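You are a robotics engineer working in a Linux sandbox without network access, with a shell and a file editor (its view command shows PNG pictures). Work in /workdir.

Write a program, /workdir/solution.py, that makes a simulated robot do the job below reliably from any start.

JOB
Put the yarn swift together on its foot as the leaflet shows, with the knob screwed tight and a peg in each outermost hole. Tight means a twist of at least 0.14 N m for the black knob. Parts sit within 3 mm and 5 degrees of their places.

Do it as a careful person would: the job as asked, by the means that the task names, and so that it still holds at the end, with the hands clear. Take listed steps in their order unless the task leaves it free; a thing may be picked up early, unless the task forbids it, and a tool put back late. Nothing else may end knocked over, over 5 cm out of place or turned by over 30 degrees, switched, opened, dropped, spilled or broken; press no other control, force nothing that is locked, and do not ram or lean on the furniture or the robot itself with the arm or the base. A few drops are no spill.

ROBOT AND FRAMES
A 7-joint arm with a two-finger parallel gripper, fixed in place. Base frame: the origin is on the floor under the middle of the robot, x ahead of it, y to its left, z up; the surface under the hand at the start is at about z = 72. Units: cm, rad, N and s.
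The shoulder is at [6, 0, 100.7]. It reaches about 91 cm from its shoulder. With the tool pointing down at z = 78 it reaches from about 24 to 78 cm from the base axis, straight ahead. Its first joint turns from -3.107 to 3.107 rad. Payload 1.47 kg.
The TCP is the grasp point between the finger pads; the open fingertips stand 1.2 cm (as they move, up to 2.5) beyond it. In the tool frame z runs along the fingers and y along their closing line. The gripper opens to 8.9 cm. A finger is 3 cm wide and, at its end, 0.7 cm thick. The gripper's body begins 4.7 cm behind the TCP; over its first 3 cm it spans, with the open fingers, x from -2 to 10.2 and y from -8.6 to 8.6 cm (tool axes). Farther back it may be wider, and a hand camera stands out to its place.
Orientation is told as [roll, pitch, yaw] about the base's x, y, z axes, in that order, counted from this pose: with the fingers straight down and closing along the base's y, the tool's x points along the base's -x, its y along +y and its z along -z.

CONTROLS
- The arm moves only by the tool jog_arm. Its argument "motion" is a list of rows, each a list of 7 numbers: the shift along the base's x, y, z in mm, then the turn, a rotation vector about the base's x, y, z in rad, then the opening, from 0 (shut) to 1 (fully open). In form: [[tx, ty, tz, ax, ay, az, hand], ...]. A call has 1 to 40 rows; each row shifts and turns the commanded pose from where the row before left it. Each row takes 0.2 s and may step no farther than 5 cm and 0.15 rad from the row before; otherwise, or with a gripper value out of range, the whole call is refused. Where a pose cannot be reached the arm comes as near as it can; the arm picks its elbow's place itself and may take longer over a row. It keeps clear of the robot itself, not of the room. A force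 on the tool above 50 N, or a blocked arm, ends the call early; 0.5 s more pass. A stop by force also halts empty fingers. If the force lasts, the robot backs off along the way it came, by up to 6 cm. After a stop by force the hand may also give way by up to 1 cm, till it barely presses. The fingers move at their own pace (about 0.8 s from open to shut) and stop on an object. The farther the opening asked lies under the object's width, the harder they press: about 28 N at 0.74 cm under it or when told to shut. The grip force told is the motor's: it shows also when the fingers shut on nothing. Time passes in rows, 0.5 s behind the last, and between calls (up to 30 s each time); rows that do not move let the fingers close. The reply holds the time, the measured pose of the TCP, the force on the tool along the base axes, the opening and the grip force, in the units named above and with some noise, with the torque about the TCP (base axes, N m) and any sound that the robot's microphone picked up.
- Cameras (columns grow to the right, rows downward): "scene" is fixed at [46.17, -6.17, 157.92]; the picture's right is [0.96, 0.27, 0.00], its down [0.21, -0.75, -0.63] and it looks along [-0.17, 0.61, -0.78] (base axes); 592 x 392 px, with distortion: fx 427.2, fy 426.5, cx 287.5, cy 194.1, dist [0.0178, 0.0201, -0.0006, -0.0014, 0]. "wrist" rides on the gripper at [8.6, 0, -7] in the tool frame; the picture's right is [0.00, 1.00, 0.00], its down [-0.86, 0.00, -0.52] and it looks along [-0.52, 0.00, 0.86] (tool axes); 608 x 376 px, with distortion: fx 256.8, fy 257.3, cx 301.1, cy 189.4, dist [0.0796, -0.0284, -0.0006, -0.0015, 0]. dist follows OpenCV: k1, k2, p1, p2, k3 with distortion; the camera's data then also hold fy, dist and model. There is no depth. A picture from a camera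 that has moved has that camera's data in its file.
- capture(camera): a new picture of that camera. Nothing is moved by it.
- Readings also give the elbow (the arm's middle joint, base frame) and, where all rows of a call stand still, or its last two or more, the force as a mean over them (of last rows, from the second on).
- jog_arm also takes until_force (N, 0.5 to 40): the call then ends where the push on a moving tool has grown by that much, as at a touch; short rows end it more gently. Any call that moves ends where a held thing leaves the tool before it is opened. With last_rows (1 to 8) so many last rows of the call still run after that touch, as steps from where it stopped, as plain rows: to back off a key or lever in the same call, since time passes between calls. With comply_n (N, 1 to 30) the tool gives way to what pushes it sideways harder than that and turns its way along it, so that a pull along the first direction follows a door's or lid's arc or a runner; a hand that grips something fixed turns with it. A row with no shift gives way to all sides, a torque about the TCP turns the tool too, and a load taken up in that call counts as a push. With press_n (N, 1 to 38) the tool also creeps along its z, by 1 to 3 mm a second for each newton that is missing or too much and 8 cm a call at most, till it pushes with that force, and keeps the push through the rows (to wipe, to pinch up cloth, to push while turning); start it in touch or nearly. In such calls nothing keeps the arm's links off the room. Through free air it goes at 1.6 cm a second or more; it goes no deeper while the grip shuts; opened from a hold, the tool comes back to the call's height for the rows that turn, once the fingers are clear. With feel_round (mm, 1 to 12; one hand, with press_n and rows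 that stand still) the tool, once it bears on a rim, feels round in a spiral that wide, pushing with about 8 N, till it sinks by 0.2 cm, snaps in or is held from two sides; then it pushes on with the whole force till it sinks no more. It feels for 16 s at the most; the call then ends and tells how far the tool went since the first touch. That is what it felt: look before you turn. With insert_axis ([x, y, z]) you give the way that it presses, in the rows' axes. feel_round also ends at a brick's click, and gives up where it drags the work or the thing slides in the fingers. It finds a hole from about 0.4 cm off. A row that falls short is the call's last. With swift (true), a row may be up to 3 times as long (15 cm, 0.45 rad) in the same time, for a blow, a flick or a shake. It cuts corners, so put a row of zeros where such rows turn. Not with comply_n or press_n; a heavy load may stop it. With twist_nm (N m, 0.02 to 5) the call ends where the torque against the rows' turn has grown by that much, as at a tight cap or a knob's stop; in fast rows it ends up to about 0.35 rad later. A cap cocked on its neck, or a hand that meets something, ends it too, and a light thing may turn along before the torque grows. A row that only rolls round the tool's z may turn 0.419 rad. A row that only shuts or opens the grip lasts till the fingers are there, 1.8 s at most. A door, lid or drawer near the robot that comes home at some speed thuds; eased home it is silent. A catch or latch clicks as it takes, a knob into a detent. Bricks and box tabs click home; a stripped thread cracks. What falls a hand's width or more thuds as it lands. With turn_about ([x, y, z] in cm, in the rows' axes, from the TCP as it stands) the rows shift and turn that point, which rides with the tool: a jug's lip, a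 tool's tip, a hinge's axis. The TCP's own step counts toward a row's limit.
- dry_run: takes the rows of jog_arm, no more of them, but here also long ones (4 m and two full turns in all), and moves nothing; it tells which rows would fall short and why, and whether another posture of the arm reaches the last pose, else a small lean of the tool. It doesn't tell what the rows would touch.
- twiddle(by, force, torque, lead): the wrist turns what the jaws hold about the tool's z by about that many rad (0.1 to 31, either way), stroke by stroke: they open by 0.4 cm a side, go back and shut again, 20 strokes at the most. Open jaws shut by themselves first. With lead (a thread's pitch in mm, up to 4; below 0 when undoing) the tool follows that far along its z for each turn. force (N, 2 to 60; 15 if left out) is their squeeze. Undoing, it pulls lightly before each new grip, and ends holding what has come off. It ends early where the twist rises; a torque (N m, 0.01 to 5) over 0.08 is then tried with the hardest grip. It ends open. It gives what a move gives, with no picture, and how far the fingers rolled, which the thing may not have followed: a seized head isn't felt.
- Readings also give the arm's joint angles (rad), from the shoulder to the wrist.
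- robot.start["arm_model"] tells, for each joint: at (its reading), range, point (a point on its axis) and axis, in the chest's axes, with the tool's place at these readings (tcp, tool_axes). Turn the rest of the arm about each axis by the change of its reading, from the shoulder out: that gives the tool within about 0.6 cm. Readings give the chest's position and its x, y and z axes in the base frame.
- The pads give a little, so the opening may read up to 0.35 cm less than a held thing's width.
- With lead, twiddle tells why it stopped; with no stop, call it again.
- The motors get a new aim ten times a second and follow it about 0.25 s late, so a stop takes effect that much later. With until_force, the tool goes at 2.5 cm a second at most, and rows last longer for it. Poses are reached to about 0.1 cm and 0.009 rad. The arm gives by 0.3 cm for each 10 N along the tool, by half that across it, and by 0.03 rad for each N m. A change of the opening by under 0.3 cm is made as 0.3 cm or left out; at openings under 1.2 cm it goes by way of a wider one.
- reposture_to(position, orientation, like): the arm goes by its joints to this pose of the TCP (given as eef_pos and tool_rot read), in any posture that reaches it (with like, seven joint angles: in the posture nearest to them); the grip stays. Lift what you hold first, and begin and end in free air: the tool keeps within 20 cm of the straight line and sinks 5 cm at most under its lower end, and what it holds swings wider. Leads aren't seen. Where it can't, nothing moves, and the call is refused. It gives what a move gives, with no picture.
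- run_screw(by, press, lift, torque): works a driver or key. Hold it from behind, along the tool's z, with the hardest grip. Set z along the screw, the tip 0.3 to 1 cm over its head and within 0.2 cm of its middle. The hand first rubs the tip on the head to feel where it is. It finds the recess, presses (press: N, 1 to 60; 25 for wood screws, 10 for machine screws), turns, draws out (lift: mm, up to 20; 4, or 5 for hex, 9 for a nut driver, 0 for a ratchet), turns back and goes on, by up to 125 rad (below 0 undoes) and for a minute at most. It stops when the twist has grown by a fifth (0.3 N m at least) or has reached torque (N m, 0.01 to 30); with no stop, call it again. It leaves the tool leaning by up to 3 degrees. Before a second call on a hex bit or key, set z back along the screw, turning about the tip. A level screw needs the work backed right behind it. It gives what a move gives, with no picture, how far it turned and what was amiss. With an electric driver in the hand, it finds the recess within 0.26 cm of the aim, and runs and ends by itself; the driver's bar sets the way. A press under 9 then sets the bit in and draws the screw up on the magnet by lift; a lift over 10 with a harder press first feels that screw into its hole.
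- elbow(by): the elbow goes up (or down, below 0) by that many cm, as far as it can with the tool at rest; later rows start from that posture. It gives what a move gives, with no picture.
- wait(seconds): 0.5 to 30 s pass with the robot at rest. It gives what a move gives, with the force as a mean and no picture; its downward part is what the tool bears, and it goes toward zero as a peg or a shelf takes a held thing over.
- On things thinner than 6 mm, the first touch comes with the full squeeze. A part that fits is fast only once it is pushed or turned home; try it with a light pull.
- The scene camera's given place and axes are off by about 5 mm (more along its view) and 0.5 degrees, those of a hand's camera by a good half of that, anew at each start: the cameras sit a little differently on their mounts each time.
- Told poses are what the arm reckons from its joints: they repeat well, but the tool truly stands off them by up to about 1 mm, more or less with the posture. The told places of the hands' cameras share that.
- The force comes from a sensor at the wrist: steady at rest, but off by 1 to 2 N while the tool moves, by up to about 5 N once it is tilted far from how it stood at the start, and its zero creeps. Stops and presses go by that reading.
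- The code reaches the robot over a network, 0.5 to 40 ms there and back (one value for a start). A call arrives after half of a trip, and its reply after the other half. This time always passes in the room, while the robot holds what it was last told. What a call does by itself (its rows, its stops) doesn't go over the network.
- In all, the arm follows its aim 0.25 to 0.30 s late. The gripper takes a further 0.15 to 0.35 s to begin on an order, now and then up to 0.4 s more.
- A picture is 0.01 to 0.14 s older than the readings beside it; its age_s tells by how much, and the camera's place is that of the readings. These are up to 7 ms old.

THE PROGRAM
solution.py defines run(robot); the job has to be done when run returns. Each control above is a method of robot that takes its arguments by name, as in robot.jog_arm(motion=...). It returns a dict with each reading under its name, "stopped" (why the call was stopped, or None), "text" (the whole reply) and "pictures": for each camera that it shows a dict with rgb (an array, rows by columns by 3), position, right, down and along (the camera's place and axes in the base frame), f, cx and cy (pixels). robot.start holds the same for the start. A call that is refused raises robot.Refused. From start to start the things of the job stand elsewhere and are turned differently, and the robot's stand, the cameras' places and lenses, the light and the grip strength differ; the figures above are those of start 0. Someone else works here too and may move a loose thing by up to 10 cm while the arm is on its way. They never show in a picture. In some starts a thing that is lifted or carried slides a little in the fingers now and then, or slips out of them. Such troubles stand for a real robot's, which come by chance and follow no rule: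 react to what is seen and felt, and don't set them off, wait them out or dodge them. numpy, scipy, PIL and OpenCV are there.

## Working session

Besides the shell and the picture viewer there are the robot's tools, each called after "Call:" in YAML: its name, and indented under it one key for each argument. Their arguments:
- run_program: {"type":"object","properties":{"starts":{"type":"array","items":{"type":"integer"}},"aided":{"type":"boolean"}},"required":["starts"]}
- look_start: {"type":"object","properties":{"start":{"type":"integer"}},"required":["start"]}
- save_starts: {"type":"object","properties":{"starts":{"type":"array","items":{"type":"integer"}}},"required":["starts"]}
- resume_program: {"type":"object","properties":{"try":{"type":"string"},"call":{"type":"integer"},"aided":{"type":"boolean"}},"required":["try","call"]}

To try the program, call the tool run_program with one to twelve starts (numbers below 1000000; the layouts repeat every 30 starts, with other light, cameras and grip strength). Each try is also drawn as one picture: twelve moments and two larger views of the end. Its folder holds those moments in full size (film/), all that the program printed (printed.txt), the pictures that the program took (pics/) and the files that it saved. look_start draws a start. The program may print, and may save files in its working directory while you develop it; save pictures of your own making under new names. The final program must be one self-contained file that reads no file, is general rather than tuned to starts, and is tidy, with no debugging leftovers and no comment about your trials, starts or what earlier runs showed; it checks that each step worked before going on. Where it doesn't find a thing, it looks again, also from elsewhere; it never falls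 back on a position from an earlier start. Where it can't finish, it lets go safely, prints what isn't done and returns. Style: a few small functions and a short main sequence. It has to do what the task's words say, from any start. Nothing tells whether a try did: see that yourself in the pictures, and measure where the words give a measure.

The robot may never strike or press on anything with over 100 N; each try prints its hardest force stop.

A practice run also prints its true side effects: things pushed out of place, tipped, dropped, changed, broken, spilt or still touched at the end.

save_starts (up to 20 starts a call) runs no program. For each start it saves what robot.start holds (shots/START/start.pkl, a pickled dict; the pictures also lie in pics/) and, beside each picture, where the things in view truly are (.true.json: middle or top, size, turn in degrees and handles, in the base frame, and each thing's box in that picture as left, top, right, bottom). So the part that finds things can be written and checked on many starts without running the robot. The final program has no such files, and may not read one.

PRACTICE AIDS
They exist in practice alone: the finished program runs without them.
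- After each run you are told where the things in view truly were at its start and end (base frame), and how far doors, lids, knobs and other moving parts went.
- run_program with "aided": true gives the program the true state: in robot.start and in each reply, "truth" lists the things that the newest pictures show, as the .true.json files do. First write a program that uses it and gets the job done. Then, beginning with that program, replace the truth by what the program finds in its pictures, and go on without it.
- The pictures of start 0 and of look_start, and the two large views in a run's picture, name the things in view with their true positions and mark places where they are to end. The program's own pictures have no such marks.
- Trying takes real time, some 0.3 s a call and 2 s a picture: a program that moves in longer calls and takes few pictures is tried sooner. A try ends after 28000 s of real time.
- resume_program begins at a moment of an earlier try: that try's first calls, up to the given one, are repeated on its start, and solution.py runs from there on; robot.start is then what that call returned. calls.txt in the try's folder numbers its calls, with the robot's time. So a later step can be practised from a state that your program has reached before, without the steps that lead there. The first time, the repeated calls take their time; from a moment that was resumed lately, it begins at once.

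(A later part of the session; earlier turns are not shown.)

View /workdir/runs/126_start29/film.png

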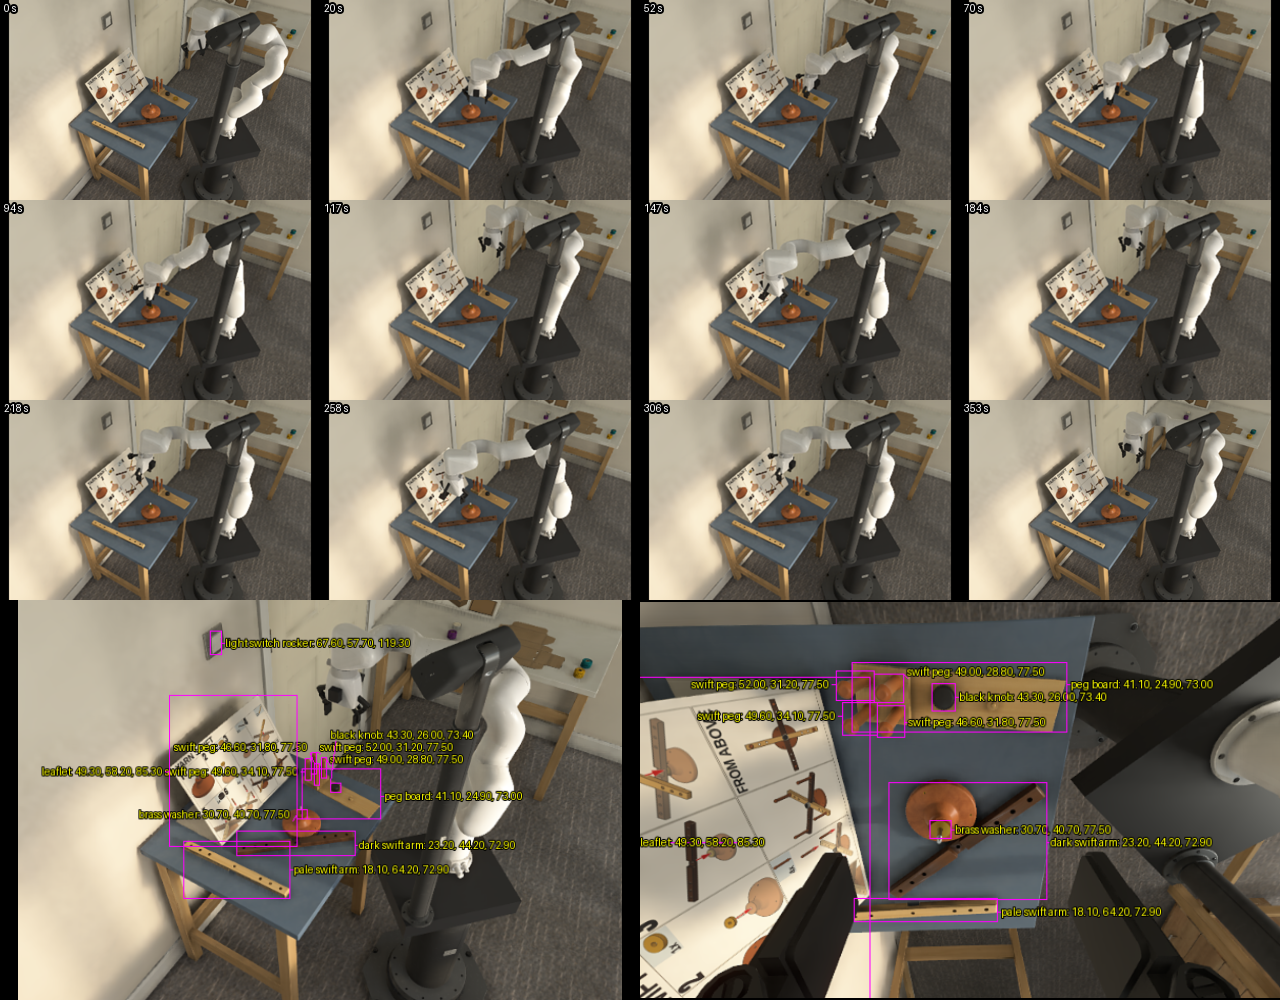

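View /workdir/runs/126_start25/film.png

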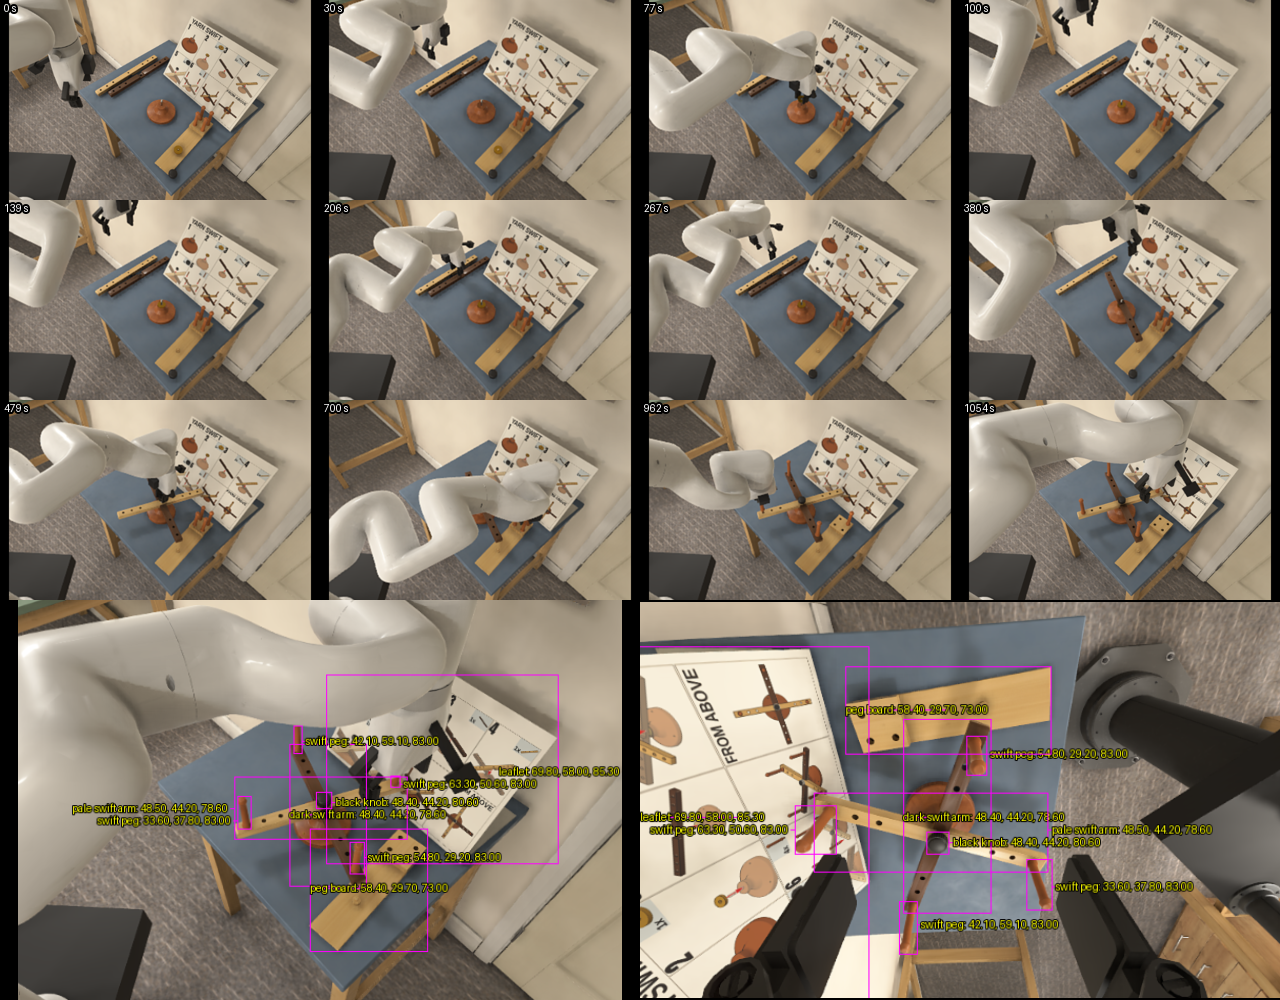

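```bash
cd /workdir; md5sum solution.py; cat src/d_plan.py; ls src; cat dev/build.sh
```

```text
a2812dcd71d16e03065227c30993befd  solution.py


# ------------------------------------------------------------------ room and reach

def tool(at, facing, lean=0.0, roll=0.0):
    """A pose of the TCP. The camera is on the side that it faces; lean tips the fingers that way."""
    return Pose(np.array(at, float), Rotation.from_euler("xyz", [roll, lean, facing + np.pi]).as_matrix() @ DOWNWARD)


def tool_angles(pose):
    """(facing, lean, roll), with facing counted so that the wrist never turns through its stop."""
    roll, lean, yaw = Rotation.from_matrix(pose.axes @ DOWNWARD).as_euler("xyz")
    outward = bearing(pose.at - SHOULDER)
    return np.array([outward + wrapped(yaw + np.pi - outward), lean, roll])


def wrist_twist(pose):
    return abs(tool_angles(pose)[0] - bearing(pose.at - SHOULDER))


def stretch(pose):
    """The distance that upper arm and forearm have to span."""
    along = pose.axes[:, 2]
    wrist = pose.at - 24.7 * along - SHOULDER
    return np.hypot(wrist @ along, np.linalg.norm(np.cross(wrist, along)) - 7.6)


def within_reach(pose):
    """The pose, drawn toward the shoulder as far as need be."""
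    while stretch(pose) > LONGEST_STRETCH:
        pose = Pose(pose.at - 0.3 * heading(bearing(pose.at - SHOULDER)), pose.axes)
    return pose


def between(start, end, step):
    """Poses on the straight way from start to end, a row's step apart."""
    first, last = tool_angles(start), tool_angles(end)
    count = int(max(np.linalg.norm(end.at - start.at) / step, np.linalg.norm(last - first) / 0.12)) + 1
    return [tool(start.at + t * (end.at - start.at), *(first + t * (last - first)))
            for t in np.arange(1, count + 1) / count]


# For collisions, a body is a set of upright cylinders: rows of x, y, z, radius and half height.
BULK = {
    "foot": [(0, 0, top / 2, radius, top / 2)
             for radius, top in ((6.3, 1.5), (5, 1.9), (3.2, 3), (2.1, 5.2), (0.5, 8.7))],
    "washer": [(0, 0, 0.25, 1.7, 0.25)],
    "knob": [(0, 0, 1.0, 1.55, 1.0)],
    "peg": [(0, 0, z, PEG_RADIUS, PEG_RADIUS) for z in np.linspace(PEG_RADIUS, PEG_LENGTH - PEG_RADIUS, 6)],
    "block": [(0, 0, 0.5, 2.0, 1.0)],
    **dict.fromkeys(ARMS, [(x, 0, 0.9, 1.4, 0.9) for x in np.linspace(-17.3, 17.3, 29)]),
}


@cache
def hand_bulk(opening):
    """The fingers, their knuckles, the gripper's body with the camera, and the wrist, in the tool frame."""
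    rows = []
    for thick, start, end in FINGER:
        radius = min(thick / 2, 0.75)
        for x, out, back in product(np.linspace(radius - 1.5, 1.5 - radius, 4), {radius, thick - radius},
                                    (start + radius, end - radius)):
            rows += [(x, side * (opening / 2 + out), fingertip(opening) - back, radius, radius) for side in (-1, 1)]
    rows += [(0, y, z, 1.0, 1.0) for y, z in product((-5.7, 5.7), (-4.0, -5.7))]
    rows += [(x, y, -5.7, 1.0, 1.0) for x, y in product(np.linspace(-1, 9.2, 7), np.linspace(-4, 4, 6))]
    rows += [(x, y, -10.2, 2.5, 2.5) for x, y in product(np.linspace(-2, 8.2, 4), np.linspace(-4.2, 4.2, 4))]
    return np.array(rows + [(0, 0, z, 6.5, 6.5) for z in (-17, -25)])


@dataclass(eq=False)
class Part:
    kind: str
    pose: Pose
    astray: bool = False  # it has been dropped, and rests otherwise than it was laid out

    def bulk(self, frame=Pose(np.zeros(3))):
        rows = np.array(BULK[self.kind], float)
        return np.c_[(frame @ self.pose).place(rows[:, :3]), rows[:, 3:]]


@dataclass
class Bench:
    """What is known of the table. Fitted parts turn with the cross and are given in its frame."""
    foot: Pose
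    cross: Pose = None
    leaflet: Pose = None
    loose: list = field(default_factory=list)
    fitted: list = field(default_factory=list)
    sockets: list = field(default_factory=list)  # the holes of the pegs' block
    views: list = field(default_factory=list)

    def obstacles(self, but=None):
        """The bulk of all things. Arms that bear pegs get a wide berth, for at a touch they toss them out."""
        standing = [Part("foot", self.foot)] + [Part("block", flat(socket)) for socket in self.sockets] + self.loose
        berth = np.array([0, 0, 0, 1.0, 1.0]) * bool(of_kind(self.fitted, "peg"))
        return np.vstack([part.bulk() for part in standing if part is not but]
                         + [part.bulk(self.cross) + berth * (part.kind in ARMS) for part in self.fitted])

    def covers(self, part):
        """Whether something is in the way of lifting a part straight up."""
        obstacles = self.obstacles(but=part)
        overhead = obstacles[obstacles[:, 2] - obstacles[:, 4] > TABLE + 1.5]
        return gaps(part.bulk(), overhead)[0].min(initial=1.0) < 0

    def hides(self, part, grip):
        """Whether an arm of the cross stands between the knob and the camera, as the hand comes down to a grip."""
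        sight = grip.raised(LAST_LOOK).place(CAMERA) - part.pose.at
        spot = part.pose.at + sight * (CROSS_TOP - NOTCH - TABLE) / sight[2]
        return part.kind == "knob" and any(apart(spot, arm.bulk(self.cross)).min() < ARM_WIDTH / 2 + 0.6
                                           for arm in of_kind(self.fitted, *ARMS))

    def treads(self, part, grip):
        """How much of the fingertips would come down on the board, round a washer that has been dropped (0 to 1)."""
        if part.kind != "washer" or part.pose.at[2] > TABLE + 2 * BOARD:
            return 0.0
        soles = [at_height(grip.place([x, y, 0]), TABLE) for x in (-1.8, 0, 1.8) for y in (-3.3, -2.2, 2.2, 3.3)]
        table, seen = np.sum([view.sample(["table"], np.array(soles)) for view in self.views], axis=(0, 2))
        return np.sqrt(max(1 - table / max(seen, 1), 0))

    def hand_gaps(self, pose, opening, obstacles):
        """As gaps, for the hand at a pose; the last column is the sloping leaflet."""
        rows = hand_bulk(opening)
        body = np.c_[pose.place(rows[:, :3]), rows[:, 3:]]
        beside, above = gaps(body, obstacles)
        depth, side, height = self.leaflet.local(body[:, :3]).T
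        slope = np.minimum((depth + body[:, 3] + 0.5) / LEAFLET_LEAN, 1.0) * LEAFLET_HEIGHT
        return np.c_[beside, abs(side) - body[:, 3] - LEAFLET_HALF - 1.5], np.c_[above, height - body[:, 3] / 2 - slope]


def of_kind(parts, *kinds):
    return [part for part in parts if part.kind in kinds]


def upright(parts):
    """The pegs among the parts that have not fallen."""
    return [peg for peg in of_kind(parts, "peg") if not peg.pose.is_fallen]


def gaps(body, obstacles):
    """How far each cylinder of a body stays beside, and above, each obstacle."""
    beside = apart(body[:, None], obstacles) - body[:, 3:4] - obstacles[:, 3]
    return beside, body[:, 2:3] - body[:, 4:5] - obstacles[:, 2] - obstacles[:, 4]


def lift_needed(beside, above):
    return np.max(1.2 - above[beside < 1.5], initial=0.0)


# ------------------------------------------------------------------ choosing grips

# Where the pads take a part (from its origin; an arm from its very middle), how far behind the fingertips that lies,
# and the opening before.
HOLD = {"washer": ((0, 0, 0.25), 0.28, 4.8), "knob": ((0, 0, 1.2), 0.55, 4.6), "peg": ((0, 0, PEG_HEAD), 1.7, 2.8),
        "dark": ((-2.0, 0, 0), 0.65, 4.2), "pale": ((-3.2, 0, 0), 0.65, 4.2)}
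SPINS = np.radians(np.arange(0, 360, 10))


def rating(bench, pose, opening, obstacles, headroom=12.0):
    """How good a pose of the hand is: free, well within reach, upright and easy on the wrist. Below 0 it is unfit."""
    lean, reserve = tool_angles(pose)[1], LONGEST_STRETCH - max(stretch(pose), stretch(pose.raised(headroom)))
    contorted = wrist_twist(pose) > 2.3 or not -0.82 < lean < 1.25 or pose.axes[2, 2] > 0
    if reserve < -1 or contorted or pose.place(BODY_CORNER)[2] < TABLE + 2.8:
        return -9.0
    room = np.maximum(*bench.hand_gaps(pose, opening, obstacles)).min()
    return min(room, 0.3 + reserve, 1.2) * max(1 - 0.7 * abs(lean), 0.3) * (1 - 0.08 * wrist_twist(pose))


def best_way(bench, opening, obstacles, *choices):
    """A way is a row of poses, and rates as its worst one. The best way of the first choice that has a fit one."""
    for ways in choices:
        scores = [min(rating(bench, pose, opening, obstacles) for pose in way) for way in ways]
        if max(scores, default=0) > 0:
            return ways[np.argmax(scores)]
    raise Trouble("there is no room for the hand")


def grip_at(part, facing, lean, along=0.0):
    """The pose of the TCP that takes a part, shifted along its axis if need be, with the fingertips off the ground."""
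    point, inset, _ = HOLD[part.kind]
    frame = flat(part.pose.place(ARM_HEIGHT / 2 * UP), facing) if part.kind in ARMS else part.pose
    axes, taken = tool(part.pose.at, facing, lean).axes, frame.place(point + along * UP)
    ground = max(TABLE, taken[2] - PEG_RADIUS) if part.kind == "peg" and part.pose.is_fallen else TABLE
    tips = taken + inset * axes[:, 2]
    tips[2] = max(tips[2], ground + (0.12 if part.kind == "washer" else 0.22) + 1.5 * abs(np.sin(lean)))
    return Pose(tips - fingertip(WIDTH[part.kind]) * axes[:, 2], axes)


def in_fingers(grip, part):
    """The part in the frame of a tool that has shut on it, which centres and squares it."""
    seen = grip.inverse() @ part.pose
    pitch = np.arctan2(-seen.axes[0, 2], -seen.axes[2, 2])
    return Part(part.kind, Pose(seen.at * [1, 0, 1], turn([0, pitch, 0]) @ DOWNWARD))


def best_seat(bench, load, seats):
    """Of a part's equal seats, the one that suits the hand best, with its rating.

    A peg must be aimed most exactly along its arm, and the camera tells most exactly what lies across its view.
    """
    obstacles = bench.obstacles()
    hovering = [(bench.cross @ seat @ load.pose.inverse()).raised(HOVER[load.kind]) for seat in seats]
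    headroom, along_arm = (3.0, 0.6) if load.kind == "peg" else (12.0, 0.0)
    scores = [rating(bench, pose, HOLD[load.kind][2], obstacles, headroom)
              * (1 - along_arm * abs(np.cos(seat.angle - bearing(seat.at)))) for pose, seat in zip(hovering, seats)]
    return max(scores), seats[np.argmax(scores)]


def slants(peg):
    """Facings and leans at which the fingers slant toward a fallen peg's tenon: part of the turn that stands it up."""
    to_head = bearing(peg.pose.axes[:, 2])
    return [(to_head, -0.4), (to_head + np.pi, 0.8)]


def grips_on(part):
    """The ways of taking a part, as grip_at wants them, in lists of falling preference."""
    leans = (0.0, 0.1, 0.2) if part.kind == "washer" else np.arange(0, 0.65, 0.1)
    facings, to_shoulder = bearing(part.pose.axes[:, 2]) + np.array([0, np.pi]), TENON + 0.2 - PEG_HEAD
    if part.kind == "peg" and part.pose.is_fallen:
        return [slants(part), product(facings, leans, (0.0, to_shoulder)),
                product(facings, [0.0], (0.9, to_shoulder - 0.9))]
    if part.kind == "peg" and part.pose.tilt > 0.1:
        return [zip(facings, (-part.pose.tilt, part.pose.tilt)), product(facings, leans)]
    return [product(part.pose.angle + np.array([0, np.pi]) if part.kind in ARMS else SPINS, leans)]


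def best_grip(bench, part, seats=None):
    """The rating and the pose of the best grip on a part. If seats are given, it has to suit one of them as well."""
    obstacles = bench.obstacles(but=part)
    for ways in [] if part.pose.is_fallen and bench.covers(part) else grips_on(part):
        grips = [(grip_at(part, *way), way[1]) for way in ways]
        rated = [(rating(bench, grip, HOLD[part.kind][2], obstacles)
                  * (1 - 0.7 * (bench.hides(part, grip) or bench.treads(part, grip))), grip, lean)
                 for grip, lean in grips]
        rated.sort(key=itemgetter(0))
        choices = {lean: (score, grip) for score, grip, lean in rated if score > 0.05}.values()
        if seats:
            choices = [(score * best_seat(bench, in_fingers(grip, part), seats)[0], grip) for score, grip in choices]
        best = max(choices, key=itemgetter(0), default=(0.0, None))
        if best[0] > 0.03:
            return best
    return -9.0, None
a_head.py
b_view.py
c_find.py
d_plan.py
e_hand.py
f_survey.py
g_steps.py
#!/bin/bash
cd /workdir; cat src/*.py > solution.py
if [ "$1" != final ]; then cat dev/hook.py $2 >> solution.py; fi
python -m py_compile solution.py && wc -l solution.py
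```

```bash
cd /workdir; cat src/e_*.py src/f_*.py 2>/dev/null | head -520
```

```text
# ------------------------------------------------------------------ the hand

class Hand:
    """Moves, grips and takes pictures. What it holds, its load, is given in the tool frame."""

    def __init__(self, robot):
        self.robot, self.reading = robot, robot.start
        self.opening, self.mount = FULL_OPENING, np.zeros(6)
        self.load = self.as_gripped = self.taken_from = None

    @property
    def pose(self):
        roll, lean, yaw = self.reading["tool_rot"]
        return tool(self.reading["eef_pos"], yaw - np.pi, lean, roll)

    @property
    def width(self):
        return self.reading["gripper_width"]

    @property
    def held(self):
        return self.pose @ self.load.pose

    def order(self, control, **arguments):
        try:
            self.reading = getattr(self.robot, control)(**arguments)
        except self.robot.Refused as refusal:
            raise Trouble(f"{control} was refused: {refusal}") from None

    def follow(self, corners, step, **options):
        """Go straight from corner to corner. Returns whether something stopped the hand."""
        poses = [self.pose]
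        for corner in corners:
            poses += between(poses[-1], corner, step) + [corner]
        rows = [[*10 * (b.at - a.at), *Rotation.from_matrix(b.axes @ a.axes.T).as_rotvec(), self.opening / FULL_OPENING]
                for a, b in zip(poses, poses[1:] + poses[-1:])]
        for first in range(0, len(rows), 40):
            self.order("jog_arm", motion=np.array(rows[first:first + 40]).tolist(), **options)
            if self.load and self.width < WIDTH[self.load.kind] - 0.7:
                self.load = None
                raise Trouble("a part slipped out of the fingers")
            if self.reading["stopped"]:
                return True
        return False

    def move(self, *corners, step=3.5):
        if self.follow(corners, step) or np.linalg.norm(self.pose.at - corners[-1].at) > 1.0:
            raise Trouble("the hand did not get where it should")

    def rise(self):
        """Go up to look over the table. There, turn back a wrist that is far round and raise an elbow that has sunk."""
        if abs(self.pose.at[2] - LOOKOUT) > 1.0:
            self.move(within_reach(Pose(at_height(self.pose.at, LOOKOUT), self.pose.axes)))
        upper_arm, wrist = itemgetter(2, 6)(self.reading["joint angles"])
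        if abs(wrist) > 2.0:
            roll = (-wrist / 25 * self.pose.axes[:, 2]).tolist()
            self.order("jog_arm", motion=[[0.0] * 3 + roll + [self.opening / FULL_OPENING]] * 25)
        if abs(upper_arm) > 0.8:
            self.order("elbow", by=20.0)

    def swing_over(self, point):
        """Go by the joints to high above a point of the table, with the wrist in the middle of its range."""
        outward = float(bearing(point - SHOULDER))
        above = within_reach(tool(at_height(point, LOOKOUT), outward))
        self.order("reposture_to", position=above.at.tolist(), orientation=[0.0, 0.0, outward - np.pi],
                   like=[outward, 0.3, 0.0, 1.4, 0.0, 1.1, 0.0])

    def bring(self, goal):
        """Put the load exactly at a pose. The joints stick and overshoot, so correct by part of the error, in hops."""
        self.move(goal.raised(0.3) @ self.load.pose.inverse(), step=1.5)
        for _ in range(8):
            nearer = Pose(self.pose.at + (goal.at - self.held.at) * [0.4, 0.4, 0.9], self.pose.axes)
            self.move(nearer.raised(0.3), nearer, step=0.2)
            if apart(goal.at, self.held.at) < 0.03:
                break

    def lower(self, goal, force=4.0, step=0.16):
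        """Go down to a pose of the TCP, or until something is touched. Returns whether it was."""
        return self.follow([goal, goal], step, until_force=force)

    def feel_round(self, width_mm):
        """Ease the load over an edge of the spindle."""
        self.order("jog_arm", motion=[[0.0] * 7] * 3, press_n=4.0, feel_round=width_mm, insert_axis=[0, 0, -1])

    def is_held(self):
        """Whether the load resists a small push to either side."""
        rest = self.pose
        held = all(self.follow([rest.nudged([0, side, 0, 0, 0, 0])] * 2, 0.1, until_force=2.5) for side in (0.4, -0.4))
        self.move(rest)
        return held

    def open_to(self, opening):
        self.opening, self.load = opening, None
        self.order("jog_arm", motion=[[0.0] * 6 + [opening / FULL_OPENING]] * 3)

    def look(self):
        view = View(self.robot.capture(camera="wrist")["pictures"]["wrist"], self.mount)
        for box in finger_boxes(self.width):
            view.hide(self.pose.place(list(product(*box))))
        return view

    def look_past_peg(self):
        view = self.look()
        view.hide(self.held.place(list(product((-1.0, 1.0), (-1.0, 1.0), (0.0, PEG_LENGTH)))))
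        return view


def travel(hand, bench, goal):
    """Go to a pose over all that is in the way, and no higher. An arm is first drawn away from the leaflet."""
    corners, obstacles = [hand.pose, goal], bench.obstacles()
    if hand.load and hand.load.kind in ARMS:
        behind = bench.leaflet.axes[:, 0]
        corners.insert(1, Pose(hand.pose.at - max((hand.held.at - bench.foot.at) @ behind, 0) * behind, hand.pose.axes))
    level = [Pose(at_height(corner.at, max(hand.pose.at[2], goal.at[2])), corner.axes) for corner in corners]
    lift = 0.0
    for pose in [pose for start, end in zip(level, level[1:]) for pose in between(start, end, 1.5)]:
        lift = max(lift, lift_needed(*bench.hand_gaps(pose, max(hand.opening, round(hand.width)), obstacles)))
        if hand.load:
            lift = max(lift, lift_needed(*gaps(hand.load.bulk(pose), obstacles)))
    hand.move(*[within_reach(corner.raised(lift)) for corner in level], goal)


def look_from(hand, bench, pose):
    """A picture from a pose, or from as near to it as there is room."""
    pose = within_reach(pose)
    travel(hand, bench, within_reach(pose.raised(lift_needed(*bench.hand_gaps(pose, hand.opening, bench.obstacles())))))
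    return hand.look()


# ------------------------------------------------------------------ looking over the table

# How far a part's first guess may be off, in each of its six freedoms.
ON_TABLE = {"washer": [1, 1, 1, 0, 0, 0], "knob": [1, 1, 0, 0, 0, 0], "peg": [0.4, 0.4, 0, 0, 0, 0],
            **dict.fromkeys(ARMS, [1, 1, 0, 0, 0, 0.05])}
ASTRAY = {"peg": [0.5, 0.5, 0.5, 0.1, 0.1, 0], **dict.fromkeys(ARMS, [1, 0, 1, 0, 0.05, 0])}
# Where the parts belong, in the frame of the cross.
PLACES = {kind: [(SEAT[kind] - SEAT["dark"]) * UP + (kind == "peg") * HOLES[-1] * heading(k * np.pi / 2)
                 for k in range(count)] for kind, count in KIT.items()}


def seats_at(kind, point):
    """The ways in which a part may be turned in its place."""
    return [flat(point, angle) for angle in {"dark": (0, np.pi), "pale": (np.pi / 2, -np.pi / 2)}.get(kind, SPINS)]


def overviews(hand, bench, attempt):
    """Pictures of the table from left, middle and right. Later attempts look from other sides and under the cross."""
    outward = bench.leaflet.angle if bench.leaflet else bearing(bench.foot.at - SHOULDER)
    outward += (0.0, 0.7, -0.7, 0.3)[attempt]
    frame = flat(at_height(bench.foot.at, LOOKOUT), outward)
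    hand.opening = FULL_OPENING
    views = []
    for ahead, aside, facing, lean in ((-4, 20, np.pi / 2, 0), (2, 3, 0, 0.12), (-3, -18, -np.pi / 2, 0)):
        pose = within_reach(tool(frame.place([ahead, aside, 0]), outward + facing, lean))
        hand.rise()
        hand.follow([pose], step=3.5)
        stoop = bench.cross and attempt in (1, 2) and facing != 0
        views.append(look_from(hand, bench, pose.raised(-11)) if stoop else hand.look())
    return views


def measure_loose(part, views, reach):
    """As measure, for a part at rest. A fallen peg may point either way; the knob may lie on table or board."""
    kind, guess = part.kind, part.pose
    if part.astray:
        ways = [guess] + [guess.nudged([0, 0, PEG_LENGTH, 0, np.pi, 0])] * (kind == "peg" and int(guess.is_fallen))
        return max((measure(kind, way, views, ASTRAY[kind], reach) for way in ways), key=itemgetter(1))
    if kind != "knob":
        return measure(kind, guess, views, ON_TABLE[kind], reach)
    low, high = (measure(kind, flat(at_height(guess.at, TABLE + z)), views, ON_TABLE[kind], reach) for z in (0, BOARD))
    table, seen = np.sum([view.sample(["table"], low[0].place(turned((2.3, 0.2)))) for view in views], axis=(0, 2))
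    return low if low[1] + table / max(seen, 1) > high[1] + 0.5 else high


def borne_out(kind, guesses, views, astray=False):
    """The parts that the views show where they were guessed, each with its share of agreeing marks."""
    fits = [measure_loose(Part(kind, guess, astray), views, 0.8) for guess in guesses]
    return [(Part(kind, pose, astray), share) for pose, share in fits if share > (0.65 if astray else 0.4)]


def best_first(fits):
    return [part for part, _ in sorted(fits, key=itemgetter(1), reverse=True)]


def distinct(pegs):
    """The pegs, less those that are an earlier one seen again."""
    middles = [peg.pose.place(PEG_LENGTH / 2 * UP) for peg in pegs]
    return [peg for k, peg in enumerate(pegs) if all(apart(middles[k], other) > 1.5 for other in middles[:k])]


def is_filled(bench, hole):
    """Whether a peg sits in a hole of the cross, or sticks in it askew."""
    pegs = [peg.pose.at for peg in of_kind(bench.fitted, "peg")]
    pegs += [bench.cross.local(peg.pose.at) for peg in upright(bench.loose) if peg.astray]
    return any(apart(hole, peg) < 1 for peg in pegs)


def sight_askew(bench):
    """As borne_out, for pegs that stick askew in the outermost holes where none is seated."""
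    views, bare = [view.whole() for view in bench.views], replace(bench, loose=[])
    rims = [at_height(bench.cross.place(hole), CROSS_TOP) for hole in PLACES["peg"] if not is_filled(bare, hole)]
    guesses = [Pose(rim, turn(0.3 * heading(a))).nudged([0, 0, -0.6, 0, 0, 0]) for rim in rims for a in SPINS[::4]]
    fits = [measure("peg", guess, views, ASTRAY["peg"]) for guess in guesses]
    return [(Part("peg", pose, astray=True), share) for pose, share in fits if share > 0.5]


def sight_pegs(bench):
    """The pegs in the block. If too few show there, also those that lie, lean on the cross, stand or stick on it."""
    views, standing = bench.views, partial(find_standing_pegs, bench.views, bench.foot)
    seated = [Part("peg", bench.cross @ peg.pose) for peg in of_kind(bench.fitted, "peg")]
    fits = borne_out("peg", standing(flat(PEG_IN_BLOCK * UP)), views)
    pegs = distinct(seated + [peg for peg, share in fits if share > 0.6])
    if len(pegs) < KIT["peg"]:
        leaning = [Pose(TABLE * UP, turn(0.38 * heading(bench.cross.angle + k * np.pi / 2))) for k in range(4)]
        guesses = sum(map(standing, [flat(CROSS_TOP * UP)] + leaning), find_fallen("peg", views, bench.foot))
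        fits += sight_askew(bench) if of_kind(bench.fitted, "knob") else []
        pegs = distinct(pegs + best_first(fits + borne_out("peg", guesses, views, astray=True)))
    return pegs[len(seated):KIT["peg"]]


def sight(kind, bench):
    """The loose parts of a kind that the last overviews show."""
    views, foot = bench.views, bench.foot
    if kind == "peg":
        return sight_pegs(bench)
    if kind in ARMS:
        on_its_side = borne_out(kind, find_fallen(kind, views, foot), views, astray=True)
        return best_first(borne_out(kind, find_arm(kind, views, foot), views) + on_its_side)[:1]
    return [part for part, _ in borne_out(kind, find_discs(kind, views, foot)[:3], views)][:1]


def sight_cross(bench, views):
    """Measure the spindle's place and how the arms on it have turned."""
    foot, share = measure("foot", bench.foot, views, [0.1, 0.1, 0, 0, 0, 0], 0.3)
    cross = flat(at_height((foot if share > 0.3 else bench.foot).at, SEAT["dark"]), bench.cross.angle)
    arms = len(of_kind(bench.fitted, *ARMS))
    if arms:
        cross, share = measure("dark" if arms == 1 else "cross", cross, views, [0.03, 0.03, 0, 0, 0, 0.2])
    if share > 0.4:
        bench.cross = cross


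def is_seated(bench, part):
    """Whether the last overviews show a part in its seat. The arms have some play, which shifts the pegs' holes."""
    seat, (play, rock, least) = bench.cross @ part.pose, (0.3, 0.6, 0.67) if part.kind == "peg" else (0.1, 0.3, 0.45)
    pose, share = measure(part.kind, seat, bench.views, [play, play, 0.5, 0.02, 0.02, 0.02 * (part.kind in ARMS)])
    return share > least and apart(pose.at, seat.at) < 3 * play and abs(pose.at[2] - seat.at[2]) < rock


def survey(hand, bench, in_work=None):
    """Find the leaflet, the cross and all loose parts, and see which seats of the kind in work are filled.

    While something is missing, look again from elsewhere. A missing peg may yet show when the others are gone.
    """
    for attempt in range(4):
        bench.views = overviews(hand, bench, attempt)
        bench.leaflet = find_leaflet(bench.views, bench.foot) or bench.leaflet
        expected = [Part(in_work, seats_at(in_work, point)[0]) for point in PLACES.get(in_work, [])]
        bench.fitted = [part for part in bench.fitted if part.kind != in_work] + expected
        if of_kind(bench.fitted, *ARMS):
            for angle in find_cross(bench.views, bench.foot):
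                bench.cross = flat(bench.cross.at, bench.cross.angle + wrapped(angle - bench.cross.angle, np.pi))
            sight_cross(bench, bench.views)
        bench.fitted = [part for part in bench.fitted if part not in expected or is_seated(bench, part)]
        for view in bench.views:
            view.hide(leaflet_corners(bench.leaflet))
            for arm in of_kind(bench.fitted, *ARMS):
                view.hide((bench.cross @ arm.pose).place(BAR[abs(BAR[:, 0]) == ARM_HALF]))
        bench.loose = [part for kind in KIT if len(of_kind(bench.fitted, kind)) < KIT[kind]
                       for part in sight(kind, bench)]
        in_block = [peg.pose.at for peg in of_kind(bench.loose, "peg") if not peg.astray]
        if in_work != "peg" and len(in_block) >= len(bench.sockets):
            bench.sockets = in_block
        missing = [kind for kind in KIT if len(of_kind(bench.loose + bench.fitted, kind)) < KIT[kind]]
        if not missing:
            return
    if missing != ["peg"] or not of_kind(bench.loose, "peg"):
        raise Stuck("not found: " + ", ".join(missing))


def seek_foot(hand):
    """The foot as the scene camera shows it; failing that, swing the arm round and look with both cameras."""
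    foot, outward = find_foot(View(hand.robot.start["pictures"]["scene"])), bearing(hand.pose.at - SHOULDER)
    for aside in (0.0, 0.7, -0.7):
        if foot is None:
            hand.swing_over(SHOULDER + 45 * heading(outward + aside))
            foot = find_foot(hand.look()) or find_foot(View(hand.robot.capture(camera="scene")["pictures"]["scene"]))
    if foot is None:
        raise Stuck("not found: foot")
    return foot


def get_bearings(hand):
    """Find the foot and the leaflet, and calibrate the wrist camera."""
    bench = Bench(seek_foot(hand))
    hand.swing_over(bench.foot.at)
    for attempt in range(4):
        views = overviews(hand, bench, attempt)
        bench.foot = measure("foot", find_foot(views[1]) or bench.foot, views, [1, 1, 0, 0, 0, 0], 1.2)[0]
        bench.leaflet = find_leaflet(views, bench.foot)
        if bench.leaflet is None:
            continue
        for view in views:
            view.hide(leaflet_corners(bench.leaflet))
        arms = {kind: pose for kind in ARMS for pose in find_arm(kind, views, bench.foot)}
        if not arms:
            continue
        nearest = min(arms.values(), key=lambda arm: apart(arm.at, SHOULDER))
        outward = bearing(nearest.at - SHOULDER)
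        for facing in outward + np.array([-np.pi / 2, 0, np.pi / 2]):
            views.append(look_from(hand, bench, tool(nearest.at - 6 * heading(outward) + 21 * UP, facing)))
        hand.mount, misfit_px = calibrate(views, arms)
        bench.foot, share = measure("foot", bench.foot, views, [1, 1, 0, 0, 0, 0], 1.0)
        if misfit_px < 0.5 and share > 0.5:
            bench.cross = flat(at_height(bench.foot.at, SEAT["dark"]))
            return bench
    raise Stuck("the foot, the leaflet or the arms are not to be made out")
```

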